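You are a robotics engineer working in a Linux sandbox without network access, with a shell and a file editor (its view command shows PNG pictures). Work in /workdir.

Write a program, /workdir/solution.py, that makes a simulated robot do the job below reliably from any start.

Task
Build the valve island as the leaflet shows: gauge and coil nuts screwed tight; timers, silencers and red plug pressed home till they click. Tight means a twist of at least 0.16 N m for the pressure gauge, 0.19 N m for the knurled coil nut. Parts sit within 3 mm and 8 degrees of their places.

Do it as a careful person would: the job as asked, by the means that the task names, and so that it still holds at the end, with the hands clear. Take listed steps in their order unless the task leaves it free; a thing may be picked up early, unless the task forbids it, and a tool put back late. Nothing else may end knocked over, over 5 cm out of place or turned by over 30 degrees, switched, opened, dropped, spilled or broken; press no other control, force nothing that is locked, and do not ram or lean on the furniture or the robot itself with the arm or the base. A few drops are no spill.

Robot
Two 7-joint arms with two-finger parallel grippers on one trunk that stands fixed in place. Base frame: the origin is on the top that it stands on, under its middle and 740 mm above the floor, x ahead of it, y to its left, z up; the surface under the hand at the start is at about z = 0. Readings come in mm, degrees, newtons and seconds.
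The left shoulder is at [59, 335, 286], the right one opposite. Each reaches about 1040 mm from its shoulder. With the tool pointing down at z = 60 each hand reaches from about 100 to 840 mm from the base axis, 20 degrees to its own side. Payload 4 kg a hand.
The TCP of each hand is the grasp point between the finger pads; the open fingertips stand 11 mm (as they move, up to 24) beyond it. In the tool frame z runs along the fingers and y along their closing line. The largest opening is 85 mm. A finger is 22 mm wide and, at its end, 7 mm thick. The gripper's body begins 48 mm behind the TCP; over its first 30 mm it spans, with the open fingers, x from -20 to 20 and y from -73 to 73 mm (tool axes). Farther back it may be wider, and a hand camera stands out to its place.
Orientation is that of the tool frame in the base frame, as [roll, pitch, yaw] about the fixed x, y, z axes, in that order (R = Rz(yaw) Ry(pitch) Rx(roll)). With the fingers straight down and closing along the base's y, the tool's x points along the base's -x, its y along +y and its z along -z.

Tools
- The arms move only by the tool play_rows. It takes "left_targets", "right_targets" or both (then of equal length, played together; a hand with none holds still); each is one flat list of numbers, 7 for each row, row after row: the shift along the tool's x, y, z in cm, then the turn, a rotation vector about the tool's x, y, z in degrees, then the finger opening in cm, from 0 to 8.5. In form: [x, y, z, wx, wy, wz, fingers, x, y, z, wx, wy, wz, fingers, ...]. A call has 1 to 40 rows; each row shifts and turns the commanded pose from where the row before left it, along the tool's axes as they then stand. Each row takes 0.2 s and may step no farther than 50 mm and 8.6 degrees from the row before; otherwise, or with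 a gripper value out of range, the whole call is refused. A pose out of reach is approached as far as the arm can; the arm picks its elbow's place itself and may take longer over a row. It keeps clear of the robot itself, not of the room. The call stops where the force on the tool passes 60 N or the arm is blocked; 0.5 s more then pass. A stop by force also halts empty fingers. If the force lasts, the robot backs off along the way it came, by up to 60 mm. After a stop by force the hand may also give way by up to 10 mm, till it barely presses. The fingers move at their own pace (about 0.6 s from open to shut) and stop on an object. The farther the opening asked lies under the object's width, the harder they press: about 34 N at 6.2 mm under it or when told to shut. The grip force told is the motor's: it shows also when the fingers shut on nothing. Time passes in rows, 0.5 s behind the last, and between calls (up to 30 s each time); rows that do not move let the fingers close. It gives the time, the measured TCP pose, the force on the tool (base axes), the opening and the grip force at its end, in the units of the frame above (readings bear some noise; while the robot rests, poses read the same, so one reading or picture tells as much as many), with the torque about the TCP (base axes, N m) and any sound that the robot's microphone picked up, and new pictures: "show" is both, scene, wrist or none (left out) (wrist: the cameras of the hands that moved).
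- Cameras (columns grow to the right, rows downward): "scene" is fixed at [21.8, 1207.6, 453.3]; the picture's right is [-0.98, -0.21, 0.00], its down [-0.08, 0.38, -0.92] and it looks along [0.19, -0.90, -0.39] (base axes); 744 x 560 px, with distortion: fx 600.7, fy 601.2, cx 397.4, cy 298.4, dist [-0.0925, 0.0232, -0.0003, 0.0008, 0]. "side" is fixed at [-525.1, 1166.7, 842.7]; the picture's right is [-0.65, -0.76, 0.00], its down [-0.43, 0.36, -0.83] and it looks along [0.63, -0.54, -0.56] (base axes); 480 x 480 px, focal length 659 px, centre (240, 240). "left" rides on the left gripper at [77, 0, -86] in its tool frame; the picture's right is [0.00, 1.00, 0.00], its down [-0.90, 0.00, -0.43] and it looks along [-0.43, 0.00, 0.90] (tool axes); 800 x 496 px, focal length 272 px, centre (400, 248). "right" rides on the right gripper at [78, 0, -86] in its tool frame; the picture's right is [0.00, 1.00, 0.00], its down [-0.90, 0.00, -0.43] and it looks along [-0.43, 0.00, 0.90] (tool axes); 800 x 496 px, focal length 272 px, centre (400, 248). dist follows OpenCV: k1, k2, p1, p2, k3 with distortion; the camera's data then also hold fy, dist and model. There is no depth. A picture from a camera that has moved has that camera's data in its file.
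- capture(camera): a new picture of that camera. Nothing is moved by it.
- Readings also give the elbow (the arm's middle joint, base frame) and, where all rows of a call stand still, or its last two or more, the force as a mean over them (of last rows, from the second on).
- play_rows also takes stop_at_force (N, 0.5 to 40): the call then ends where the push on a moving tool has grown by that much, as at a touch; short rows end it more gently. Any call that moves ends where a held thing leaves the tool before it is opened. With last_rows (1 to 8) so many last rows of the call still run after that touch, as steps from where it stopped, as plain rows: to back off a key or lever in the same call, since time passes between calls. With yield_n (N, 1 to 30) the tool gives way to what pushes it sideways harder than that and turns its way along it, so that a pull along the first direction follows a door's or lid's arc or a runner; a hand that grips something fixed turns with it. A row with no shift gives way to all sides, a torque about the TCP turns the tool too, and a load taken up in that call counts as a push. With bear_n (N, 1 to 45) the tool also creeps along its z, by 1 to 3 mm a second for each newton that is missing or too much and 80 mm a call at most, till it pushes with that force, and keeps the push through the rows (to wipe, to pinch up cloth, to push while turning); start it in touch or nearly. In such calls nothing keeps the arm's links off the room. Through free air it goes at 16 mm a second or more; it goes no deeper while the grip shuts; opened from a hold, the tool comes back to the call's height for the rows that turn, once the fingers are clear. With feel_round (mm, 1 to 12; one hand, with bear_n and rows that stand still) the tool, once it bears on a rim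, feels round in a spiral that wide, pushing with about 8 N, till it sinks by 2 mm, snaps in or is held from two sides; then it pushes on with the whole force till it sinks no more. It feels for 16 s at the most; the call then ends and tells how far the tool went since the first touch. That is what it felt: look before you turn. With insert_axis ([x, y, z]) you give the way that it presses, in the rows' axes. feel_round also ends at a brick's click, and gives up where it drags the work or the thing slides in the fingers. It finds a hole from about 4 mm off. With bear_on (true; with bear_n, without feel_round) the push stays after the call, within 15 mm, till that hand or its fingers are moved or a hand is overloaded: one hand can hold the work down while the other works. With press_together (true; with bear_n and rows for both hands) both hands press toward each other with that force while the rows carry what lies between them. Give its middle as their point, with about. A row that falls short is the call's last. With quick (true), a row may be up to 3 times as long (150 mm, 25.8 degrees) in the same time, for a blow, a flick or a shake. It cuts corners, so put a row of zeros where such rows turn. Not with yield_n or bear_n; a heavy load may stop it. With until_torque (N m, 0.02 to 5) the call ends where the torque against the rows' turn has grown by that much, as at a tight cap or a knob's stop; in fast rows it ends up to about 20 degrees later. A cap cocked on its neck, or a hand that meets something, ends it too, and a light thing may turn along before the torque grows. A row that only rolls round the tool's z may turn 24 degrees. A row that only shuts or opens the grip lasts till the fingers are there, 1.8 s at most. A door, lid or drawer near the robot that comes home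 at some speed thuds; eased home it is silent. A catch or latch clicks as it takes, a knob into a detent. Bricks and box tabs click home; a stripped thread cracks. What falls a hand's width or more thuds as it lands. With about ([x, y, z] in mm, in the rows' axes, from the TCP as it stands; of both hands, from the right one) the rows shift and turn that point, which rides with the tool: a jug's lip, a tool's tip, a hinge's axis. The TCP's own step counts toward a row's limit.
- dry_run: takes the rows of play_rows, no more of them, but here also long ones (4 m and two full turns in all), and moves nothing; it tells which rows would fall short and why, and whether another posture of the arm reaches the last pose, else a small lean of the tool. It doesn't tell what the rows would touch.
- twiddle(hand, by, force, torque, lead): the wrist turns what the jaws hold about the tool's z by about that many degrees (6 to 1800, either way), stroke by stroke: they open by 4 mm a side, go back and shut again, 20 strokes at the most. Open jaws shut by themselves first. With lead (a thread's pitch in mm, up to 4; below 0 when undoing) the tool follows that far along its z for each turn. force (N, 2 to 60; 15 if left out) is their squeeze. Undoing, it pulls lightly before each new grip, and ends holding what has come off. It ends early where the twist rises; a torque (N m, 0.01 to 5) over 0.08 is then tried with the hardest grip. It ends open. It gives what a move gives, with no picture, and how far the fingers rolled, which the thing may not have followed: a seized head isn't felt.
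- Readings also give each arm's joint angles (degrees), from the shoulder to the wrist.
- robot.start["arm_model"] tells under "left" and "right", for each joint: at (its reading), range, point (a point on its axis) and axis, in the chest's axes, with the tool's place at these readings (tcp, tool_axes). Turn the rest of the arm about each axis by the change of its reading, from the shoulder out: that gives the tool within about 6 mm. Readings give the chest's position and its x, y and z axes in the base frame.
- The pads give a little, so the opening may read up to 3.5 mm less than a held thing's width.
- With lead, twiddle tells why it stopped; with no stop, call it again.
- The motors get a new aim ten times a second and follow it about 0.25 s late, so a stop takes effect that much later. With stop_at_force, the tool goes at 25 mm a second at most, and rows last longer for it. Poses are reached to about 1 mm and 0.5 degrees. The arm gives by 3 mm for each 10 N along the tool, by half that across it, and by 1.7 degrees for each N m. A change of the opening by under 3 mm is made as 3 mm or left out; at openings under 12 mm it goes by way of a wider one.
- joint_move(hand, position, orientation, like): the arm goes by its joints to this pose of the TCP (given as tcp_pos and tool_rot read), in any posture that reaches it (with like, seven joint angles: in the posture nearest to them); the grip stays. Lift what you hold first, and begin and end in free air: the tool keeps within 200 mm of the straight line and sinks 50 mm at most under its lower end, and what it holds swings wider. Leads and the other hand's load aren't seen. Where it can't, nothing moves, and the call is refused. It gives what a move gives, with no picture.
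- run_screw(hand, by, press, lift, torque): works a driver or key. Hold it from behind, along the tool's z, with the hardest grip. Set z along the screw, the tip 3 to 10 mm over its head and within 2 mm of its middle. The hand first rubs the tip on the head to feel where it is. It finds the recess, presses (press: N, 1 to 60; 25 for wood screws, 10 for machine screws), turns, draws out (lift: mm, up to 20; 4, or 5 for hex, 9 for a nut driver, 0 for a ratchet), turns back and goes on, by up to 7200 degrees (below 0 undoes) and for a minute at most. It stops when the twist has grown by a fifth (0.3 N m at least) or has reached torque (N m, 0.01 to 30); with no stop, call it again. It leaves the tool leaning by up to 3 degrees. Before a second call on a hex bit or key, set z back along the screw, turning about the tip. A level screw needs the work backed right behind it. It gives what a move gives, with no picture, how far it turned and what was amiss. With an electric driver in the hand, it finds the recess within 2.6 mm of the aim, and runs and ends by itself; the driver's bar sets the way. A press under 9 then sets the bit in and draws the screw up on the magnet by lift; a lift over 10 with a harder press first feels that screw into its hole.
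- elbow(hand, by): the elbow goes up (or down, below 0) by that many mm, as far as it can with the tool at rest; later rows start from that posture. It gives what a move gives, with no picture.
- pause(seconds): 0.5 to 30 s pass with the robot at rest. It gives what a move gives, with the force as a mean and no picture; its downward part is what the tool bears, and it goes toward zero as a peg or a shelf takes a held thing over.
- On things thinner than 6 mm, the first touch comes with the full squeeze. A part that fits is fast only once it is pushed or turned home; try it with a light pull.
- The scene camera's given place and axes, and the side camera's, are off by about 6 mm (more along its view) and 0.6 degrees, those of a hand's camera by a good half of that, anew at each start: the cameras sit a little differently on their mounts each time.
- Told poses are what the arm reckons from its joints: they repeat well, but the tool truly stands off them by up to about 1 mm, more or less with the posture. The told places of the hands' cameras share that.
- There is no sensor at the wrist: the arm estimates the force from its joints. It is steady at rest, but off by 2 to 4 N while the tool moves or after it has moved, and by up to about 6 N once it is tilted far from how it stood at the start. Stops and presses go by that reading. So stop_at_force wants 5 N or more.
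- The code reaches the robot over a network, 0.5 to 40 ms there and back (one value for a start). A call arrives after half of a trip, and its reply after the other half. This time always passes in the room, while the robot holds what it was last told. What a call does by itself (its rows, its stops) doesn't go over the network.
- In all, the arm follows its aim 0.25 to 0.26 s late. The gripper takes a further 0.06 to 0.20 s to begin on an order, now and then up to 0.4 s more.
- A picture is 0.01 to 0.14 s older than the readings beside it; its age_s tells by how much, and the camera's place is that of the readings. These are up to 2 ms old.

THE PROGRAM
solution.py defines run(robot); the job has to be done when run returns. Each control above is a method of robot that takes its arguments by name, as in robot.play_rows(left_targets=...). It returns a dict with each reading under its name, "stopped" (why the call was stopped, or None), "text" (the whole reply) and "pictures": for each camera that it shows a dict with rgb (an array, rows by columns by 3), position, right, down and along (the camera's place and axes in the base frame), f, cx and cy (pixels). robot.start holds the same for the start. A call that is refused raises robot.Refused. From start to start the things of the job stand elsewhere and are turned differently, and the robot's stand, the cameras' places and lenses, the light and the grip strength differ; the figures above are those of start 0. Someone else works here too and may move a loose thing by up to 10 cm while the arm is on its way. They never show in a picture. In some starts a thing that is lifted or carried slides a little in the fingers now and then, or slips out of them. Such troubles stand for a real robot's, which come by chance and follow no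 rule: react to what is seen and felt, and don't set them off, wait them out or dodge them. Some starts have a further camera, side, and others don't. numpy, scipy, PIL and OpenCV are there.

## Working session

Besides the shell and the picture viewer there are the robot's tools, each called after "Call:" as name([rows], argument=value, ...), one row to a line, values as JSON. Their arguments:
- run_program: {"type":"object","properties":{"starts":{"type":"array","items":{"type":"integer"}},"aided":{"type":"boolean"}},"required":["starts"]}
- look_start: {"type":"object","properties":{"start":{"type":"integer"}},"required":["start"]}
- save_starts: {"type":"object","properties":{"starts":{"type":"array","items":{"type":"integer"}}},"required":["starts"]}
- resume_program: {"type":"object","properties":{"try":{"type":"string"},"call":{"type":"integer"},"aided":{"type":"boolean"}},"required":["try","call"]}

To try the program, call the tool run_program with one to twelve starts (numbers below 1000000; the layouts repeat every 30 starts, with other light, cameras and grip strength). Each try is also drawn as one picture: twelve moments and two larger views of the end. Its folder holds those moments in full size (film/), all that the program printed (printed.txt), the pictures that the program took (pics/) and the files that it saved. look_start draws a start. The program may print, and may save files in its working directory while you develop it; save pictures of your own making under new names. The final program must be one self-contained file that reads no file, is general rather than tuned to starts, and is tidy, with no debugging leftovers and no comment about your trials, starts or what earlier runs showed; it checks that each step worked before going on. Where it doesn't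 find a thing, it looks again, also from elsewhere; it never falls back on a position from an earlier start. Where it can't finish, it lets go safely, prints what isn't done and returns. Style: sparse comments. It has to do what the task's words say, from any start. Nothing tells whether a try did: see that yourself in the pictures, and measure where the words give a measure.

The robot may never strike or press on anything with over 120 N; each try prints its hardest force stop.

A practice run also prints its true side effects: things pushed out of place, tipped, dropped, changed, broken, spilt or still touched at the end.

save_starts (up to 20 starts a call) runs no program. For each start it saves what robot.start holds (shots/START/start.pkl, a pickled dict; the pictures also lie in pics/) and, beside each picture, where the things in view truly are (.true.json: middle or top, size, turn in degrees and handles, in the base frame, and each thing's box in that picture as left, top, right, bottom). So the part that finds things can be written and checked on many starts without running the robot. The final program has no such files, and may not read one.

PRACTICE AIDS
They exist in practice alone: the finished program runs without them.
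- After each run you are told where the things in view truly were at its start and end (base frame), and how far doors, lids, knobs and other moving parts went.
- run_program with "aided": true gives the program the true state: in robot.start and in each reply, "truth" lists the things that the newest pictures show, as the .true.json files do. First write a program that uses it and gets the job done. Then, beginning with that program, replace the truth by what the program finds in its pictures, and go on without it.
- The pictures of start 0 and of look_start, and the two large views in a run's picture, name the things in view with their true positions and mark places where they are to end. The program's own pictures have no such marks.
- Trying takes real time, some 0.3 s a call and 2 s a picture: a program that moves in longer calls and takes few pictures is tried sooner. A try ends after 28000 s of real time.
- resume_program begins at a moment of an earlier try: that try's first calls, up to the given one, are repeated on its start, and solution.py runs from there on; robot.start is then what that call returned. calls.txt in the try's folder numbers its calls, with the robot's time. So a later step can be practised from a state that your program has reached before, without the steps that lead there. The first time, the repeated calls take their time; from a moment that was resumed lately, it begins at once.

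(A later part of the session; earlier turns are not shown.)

```bash
cd /workdir && for r in 127 130 131; do grep -v '^     ' runs/044_start$r/log.txt | grep -B26 "find its way" | grep -v -e '^view' -e '^trouble' | sed -E 's/ q \[.*\]//' | cut -c1-170; echo; done
```

```text
   . 393 t905 l n6 [438.4,656.2,42.8] e [0.4,-0.2,-0.6] 0.2 F [0.4,-0.1,1.2] Tz 0.19 w 25.30
   . 394 t906 l n2 [437.7,656.1,34.9] e [-0.3,-0.3,0.5] 0.3 F [0.9,-0.8,-1.2] Tz 0.31 w 25.30
   . 395 t907 l n2 [438.1,656.4,29.4] e [0.1,0.0,0.0] 0.3 F [1.7,-1.3,-1.2] Tz 0.34 w 25.30
   . 396 t908 l n1 [438.2,656.4,29.2] e [0.2,0.0,-0.2] 0.2 F [1.8,-1.3,-1.2] Tz 0.33 w 15.60
put True <[217.0, 491.7, 21.4] z[-0.0, 0.0, 1.0] x[1.0, -0.0, 0.0]> cost 13.31 <[227.6, 473.1, 64.0] z[-0.43, 0.75, -0.5] x[0.25, -0.43, -0.87]> [-16.0,54.0,131.0,46.0,56
   . 397 t914 l n29 [226.9,474.0,88.1] e [-0.7,0.9,0.1] 0.1 F [2.2,0.2,0.6] Tz 0.42 w 15.60
   truth in hand [-3.26,3.43,-0.86] -88.00 15
in hand [0.53,-0.02,0.27] [-0.02,-0.36,0.04] [8.48,4.85,2.46,2.09,7.18,6.53] 
local base [0.02,0.61,0.1] 0.42
   . 399 t916 l n1 [226.9,474.0,87.9] e [-0.7,0.9,-0.1] 0.3 F [1.9,0.0,0.0] Tz 0.35 w 15.60
   . 400 t916 l n2 [227.8,473.0,82.7] e [0.2,-0.7,0.0] 0.1 F [0.1,0.4,1.3] Tz 0.18 w 15.60
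   . 401 t917 l n2 [227.6,474.4,79.3] e [0.1,0.5,0.0] 0.2 F [1.9,-2.2,1.2] Tz 0.19 w 15.60
   . 402 t919 l n9 [227.5,474.9,75.8] e [-0.0,0.9,7.0] 0.1 F [2.2,-1.3,2.1] Tz 0.22 w 15.60 STOP the force on the tool changed by as 
enter [-0.04,0.94,-1.0] 
   . 403 t921 l n6 [227.4,474.1,75.5] e [-0.1,0.1,6.7] 0.4 F [0.6,-1.3,0.8] Tz 0.06 w 15.60 STOP the force on the tool changed by as 
enter [-0.23,0.44,-1.15] 
   . 404 t922 l n6 [227.6,474.1,75.5] e [-0.0,0.4,6.8] 0.1 F [0.8,-1.6,1.0] Tz 0.01 w 15.60 STOP the force on the tool changed by as 
enter [-0.1,0.48,-1.12] 
   . 405 t934 l n3 [230.0,472.1,51.9] e [2.4,-2.0,-23.6] 6.9 F [1.9,-1.7,3.4] Tz 0.13 w 15.20 STOP it sank and bears again, or is held 
enter [-1.2,1.57,-22.18] felt
   truth in hand [-7.29,10.4,10.52] -113.00 66
in hand [-10.45,-0.07,9.25] [0.01,7.96,0.02] [1.72,0.35,1.6,1.31,0.51,3.23] SLID
   . 407 t935 l n1 [236.3,462.8,80.4] e [0.1,0.1,-0.0] 0.1 F [3.1,-1.0,-1.4] Tz 0.20 w 15.20
!! Trying again: the silencer doesn't find its way in.

   . 351 t812 l n1 [226.5,473.9,88.5] e [-0.6,0.2,0.0] 0.2 F [1.4,2.0,1.6] Tz 0.34 w 15.70
   . 352 t813 l n3 [228.8,474.6,82.7] e [0.5,0.8,0.0] 0.2 F [0.7,1.7,3.0] Tz 0.16 w 15.70
   . 353 t814 l n2 [228.6,473.2,78.6] e [0.3,-0.6,-0.6] 0.2 F [1.9,0.2,2.7] Tz 0.15 w 15.70
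   . 354 t815 l n9 [228.8,473.0,78.3] e [0.5,-0.8,9.6] 0.1 F [1.9,0.3,2.5] Tz 0.14 w 15.70 STOP the force on the tool changed by as 
enter [0.46,-0.6,1.71] 
   . 355 t816 l n9 [228.9,472.8,78.3] e [0.6,-0.8,9.7] 0.1 F [1.3,0.9,2.2] Tz 0.10 w 15.70 STOP the force on the tool changed by as 
enter [0.53,-0.82,1.71] 
   . 356 t817 l n9 [228.6,473.2,78.3] e [0.2,-0.4,9.7] 0.0 F [1.1,0.6,2.5] Tz 0.04 w 15.70 STOP the force on the tool changed by as 
enter [0.23,-0.42,1.71] 
   . 357 t834 l n3 [231.4,468.0,73.6] e [2.8,-5.2,-4.7] 1.5 F [4.7,1.6,9.7] Tz 0.32 w 15.10
enter [2.58,-5.55,-2.84] felt
   truth in hand [3.18,-2.84,2.06] -72.00 15
in hand [-0.68,-0.09,-4.86] [-0.09,-0.83,0.15] [5.47,3.75,7.52,8.73,3.83,7.56] SLID
   . 359 t851 l n3 [234.4,467.4,73.3] e [3.0,-0.6,3.6] 1.7 F [0.0,3.5,9.5] Tz 0.18 w 15.10
enter [7.29,-8.67,0.07] felt
   truth in hand [0.9,0.7,-0.84] -73.00 15
in hand [-0.32,-0.04,-0.2] [-0.06,0.27,0.1] [8.01,3.2,4.38,5.65,3.74,6.83] 
   . 361 t868 l n3 [234.2,469.0,72.9] e [-0.2,1.6,3.4] 0.8 F [2.1,0.8,9.9] Tz 0.23 w 15.10
enter [7.16,-7.59,-0.12] felt
   truth in hand [0.14,-0.69,-0.66] -72.00 18
in hand [-0.55,-0.03,-0.34] [-0.03,-0.75,0.05] [9.22,3.32,3.65,7.14,3.64,6.44] 
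   . 363 t869 l n1 [227.1,476.5,82.3] e [-0.1,0.2,-2.1] 0.8 F [1.1,0.9,0.9] Tz 0.12 w 15.10
!! Trying again: the silencer doesn't find its way in.

   . 385 t862 l n6 [417.8,684.9,43.4] e [-1.0,0.4,0.0] 0.4 F [0.9,1.8,-0.4] Tz -0.17 w 25.20
   . 386 t863 l n2 [419.5,684.0,34.4] e [0.7,-0.5,0.0] 0.4 F [0.9,0.8,-0.8] Tz -0.01 w 25.20
   . 387 t864 l n2 [419.1,684.7,29.8] e [0.3,0.2,0.4] 0.4 F [0.1,1.0,-1.1] Tz -0.13 w 25.20
   . 388 t865 l n1 [419.1,684.6,29.7] e [0.3,0.1,0.3] 0.4 F [0.0,1.0,-1.1] Tz -0.12 w 15.60
put True <[217.2, 493.3, 21.3] z[0.0, -0.0, 1.0] x[1.0, -0.0, -0.0]> cost 13.38 <[228.1, 474.2, 63.6] z[-0.43, 0.75, -0.5] x[0.25, -0.43, -0.87]> [-16.0,54.0,131.0,46.0,5
   . 389 t871 l n27 [228.6,473.4,88.1] e [0.5,-0.8,0.5] 0.3 F [0.4,0.9,-0.9] Tz -0.03 w 15.60
   truth in hand [-0.65,-0.44,0.79] 148.00 0
in hand [0.51,-0.07,0.17] [-0.02,-0.52,0.03] [14.55,14.51,9.14,8.28,10.4,8.08] 
local base [0.92,-1.65,-0.5] 0.45
   . 391 t872 l n1 [227.9,474.1,88.1] e [-0.2,-0.1,0.5] 0.2 F [0.4,1.3,-1.1] Tz 0.09 w 15.60
   . 392 t873 l n3 [229.4,472.4,81.3] e [0.3,-0.4,-0.5] 0.3 F [-0.8,1.4,-1.3] Tz -0.10 w 15.60
   . 393 t874 l n2 [229.1,473.3,78.3] e [-0.0,0.6,0.1] 0.2 F [-0.3,1.5,-0.3] Tz 0.12 w 15.60
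   . 394 t875 l n9 [229.5,473.1,77.7] e [0.5,0.3,9.9] 0.2 F [-0.3,1.1,0.5] Tz 0.01 w 15.60 STOP the force on the tool changed by as 
enter [0.42,0.3,1.92] 
   . 395 t876 l n9 [229.6,472.9,77.7] e [0.5,0.1,9.9] 0.1 F [-0.1,1.3,0.8] Tz -0.02 w 15.60 STOP the force on the tool changed by as 
enter [0.55,0.12,1.92] 
   . 396 t878 l n9 [229.4,473.1,77.6] e [0.4,0.3,9.8] 0.1 F [-0.1,1.5,0.9] Tz -0.17 w 15.60 STOP the force on the tool changed by as 
enter [0.32,0.3,1.82] 
   . 397 t895 l n3 [231.8,466.9,72.9] e [2.4,-6.2,-4.7] 1.0 F [2.2,2.9,6.6] Tz -0.05 w 15.10
enter [2.55,-5.22,-2.53] felt
   truth in hand [1.07,-2.97,2.4] 153.00 13
in hand [-0.84,0.06,-1.14] [-0.05,13.0,0.09] [4.89,3.25,6.56,7.75,3.57,8.3] SLID
   . 399 t896 l n1 [226.3,475.7,82.6] e [-0.0,-1.7,-3.0] 0.9 F [1.3,-0.5,-3.1] Tz 0.00 w 15.10
!! Trying again: the silencer doesn't find its way in.
```

```bash
cd /workdir && cmp solution.py w/final_043.py && echo same && python -m py_compile solution.py && wc solution.py && grep -n -i -E "truth|open\(|imwrite|pickle|np\.save|np\.load|\.save\(" solution.py; grep -n "#" solution.py | head -60; ls runs | tail -30
```

```text
same
 1695 11231 89203 solution.py
24:# ---------------------------------------------------------------- geometry
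97:# ---------------------------------------------------------------- shapes
293:# ---------------------------------------------------------------- the station and its parts
306:# What to keep off, seen from the manifold: the leaflets, the wall and the kit beyond the tape.
409:# ---------------------------------------------------------------- seeing
694:# ---------------------------------------------------------------- moving
702:# The robot keeps its arms' columns clear of a hand as if that were wide open: balls by tool x, y, z and radius.
722:        self.layers = np.full((4, *self.SHAPE), 10, np.int16)  # In tenths of a millimetre.
921:# ---------------------------------------------------------------- choosing grasps
1100:        if cost.min() >= NEVER:  # Held so badly that it can only be laid down as it hangs.
1112:# ---------------------------------------------------------------- what is known of the bench
1119:        self.pending = None  # A part that stands on its seat but isn't fast yet.
1191:# ---------------------------------------------------------------- the job
1215:    # ------------------------------------------------------------ looking
1387:    # ------------------------------------------------------------ handling
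1549:        # The hand turns back a little after a stop by torque, so the last turn has none: the fingers slip instead.
1665:                if troubles.count(troubles[-1]) % 3 == 0:  # Something that is believed must be wrong.
042_start84
042_start85
042_start86
042_start87
042_start88
042_start89
043_start148
043_start463
043_start90
043_start91
043_start92
043_start93
043_start94
043_start95
043_start96
043_start97
043_start98
043_start99
044_start124
044_start125
044_start126
044_start127
044_start128
044_start129
044_start130
044_start131
044_start132
044_start91
044_start95
044_start98
```

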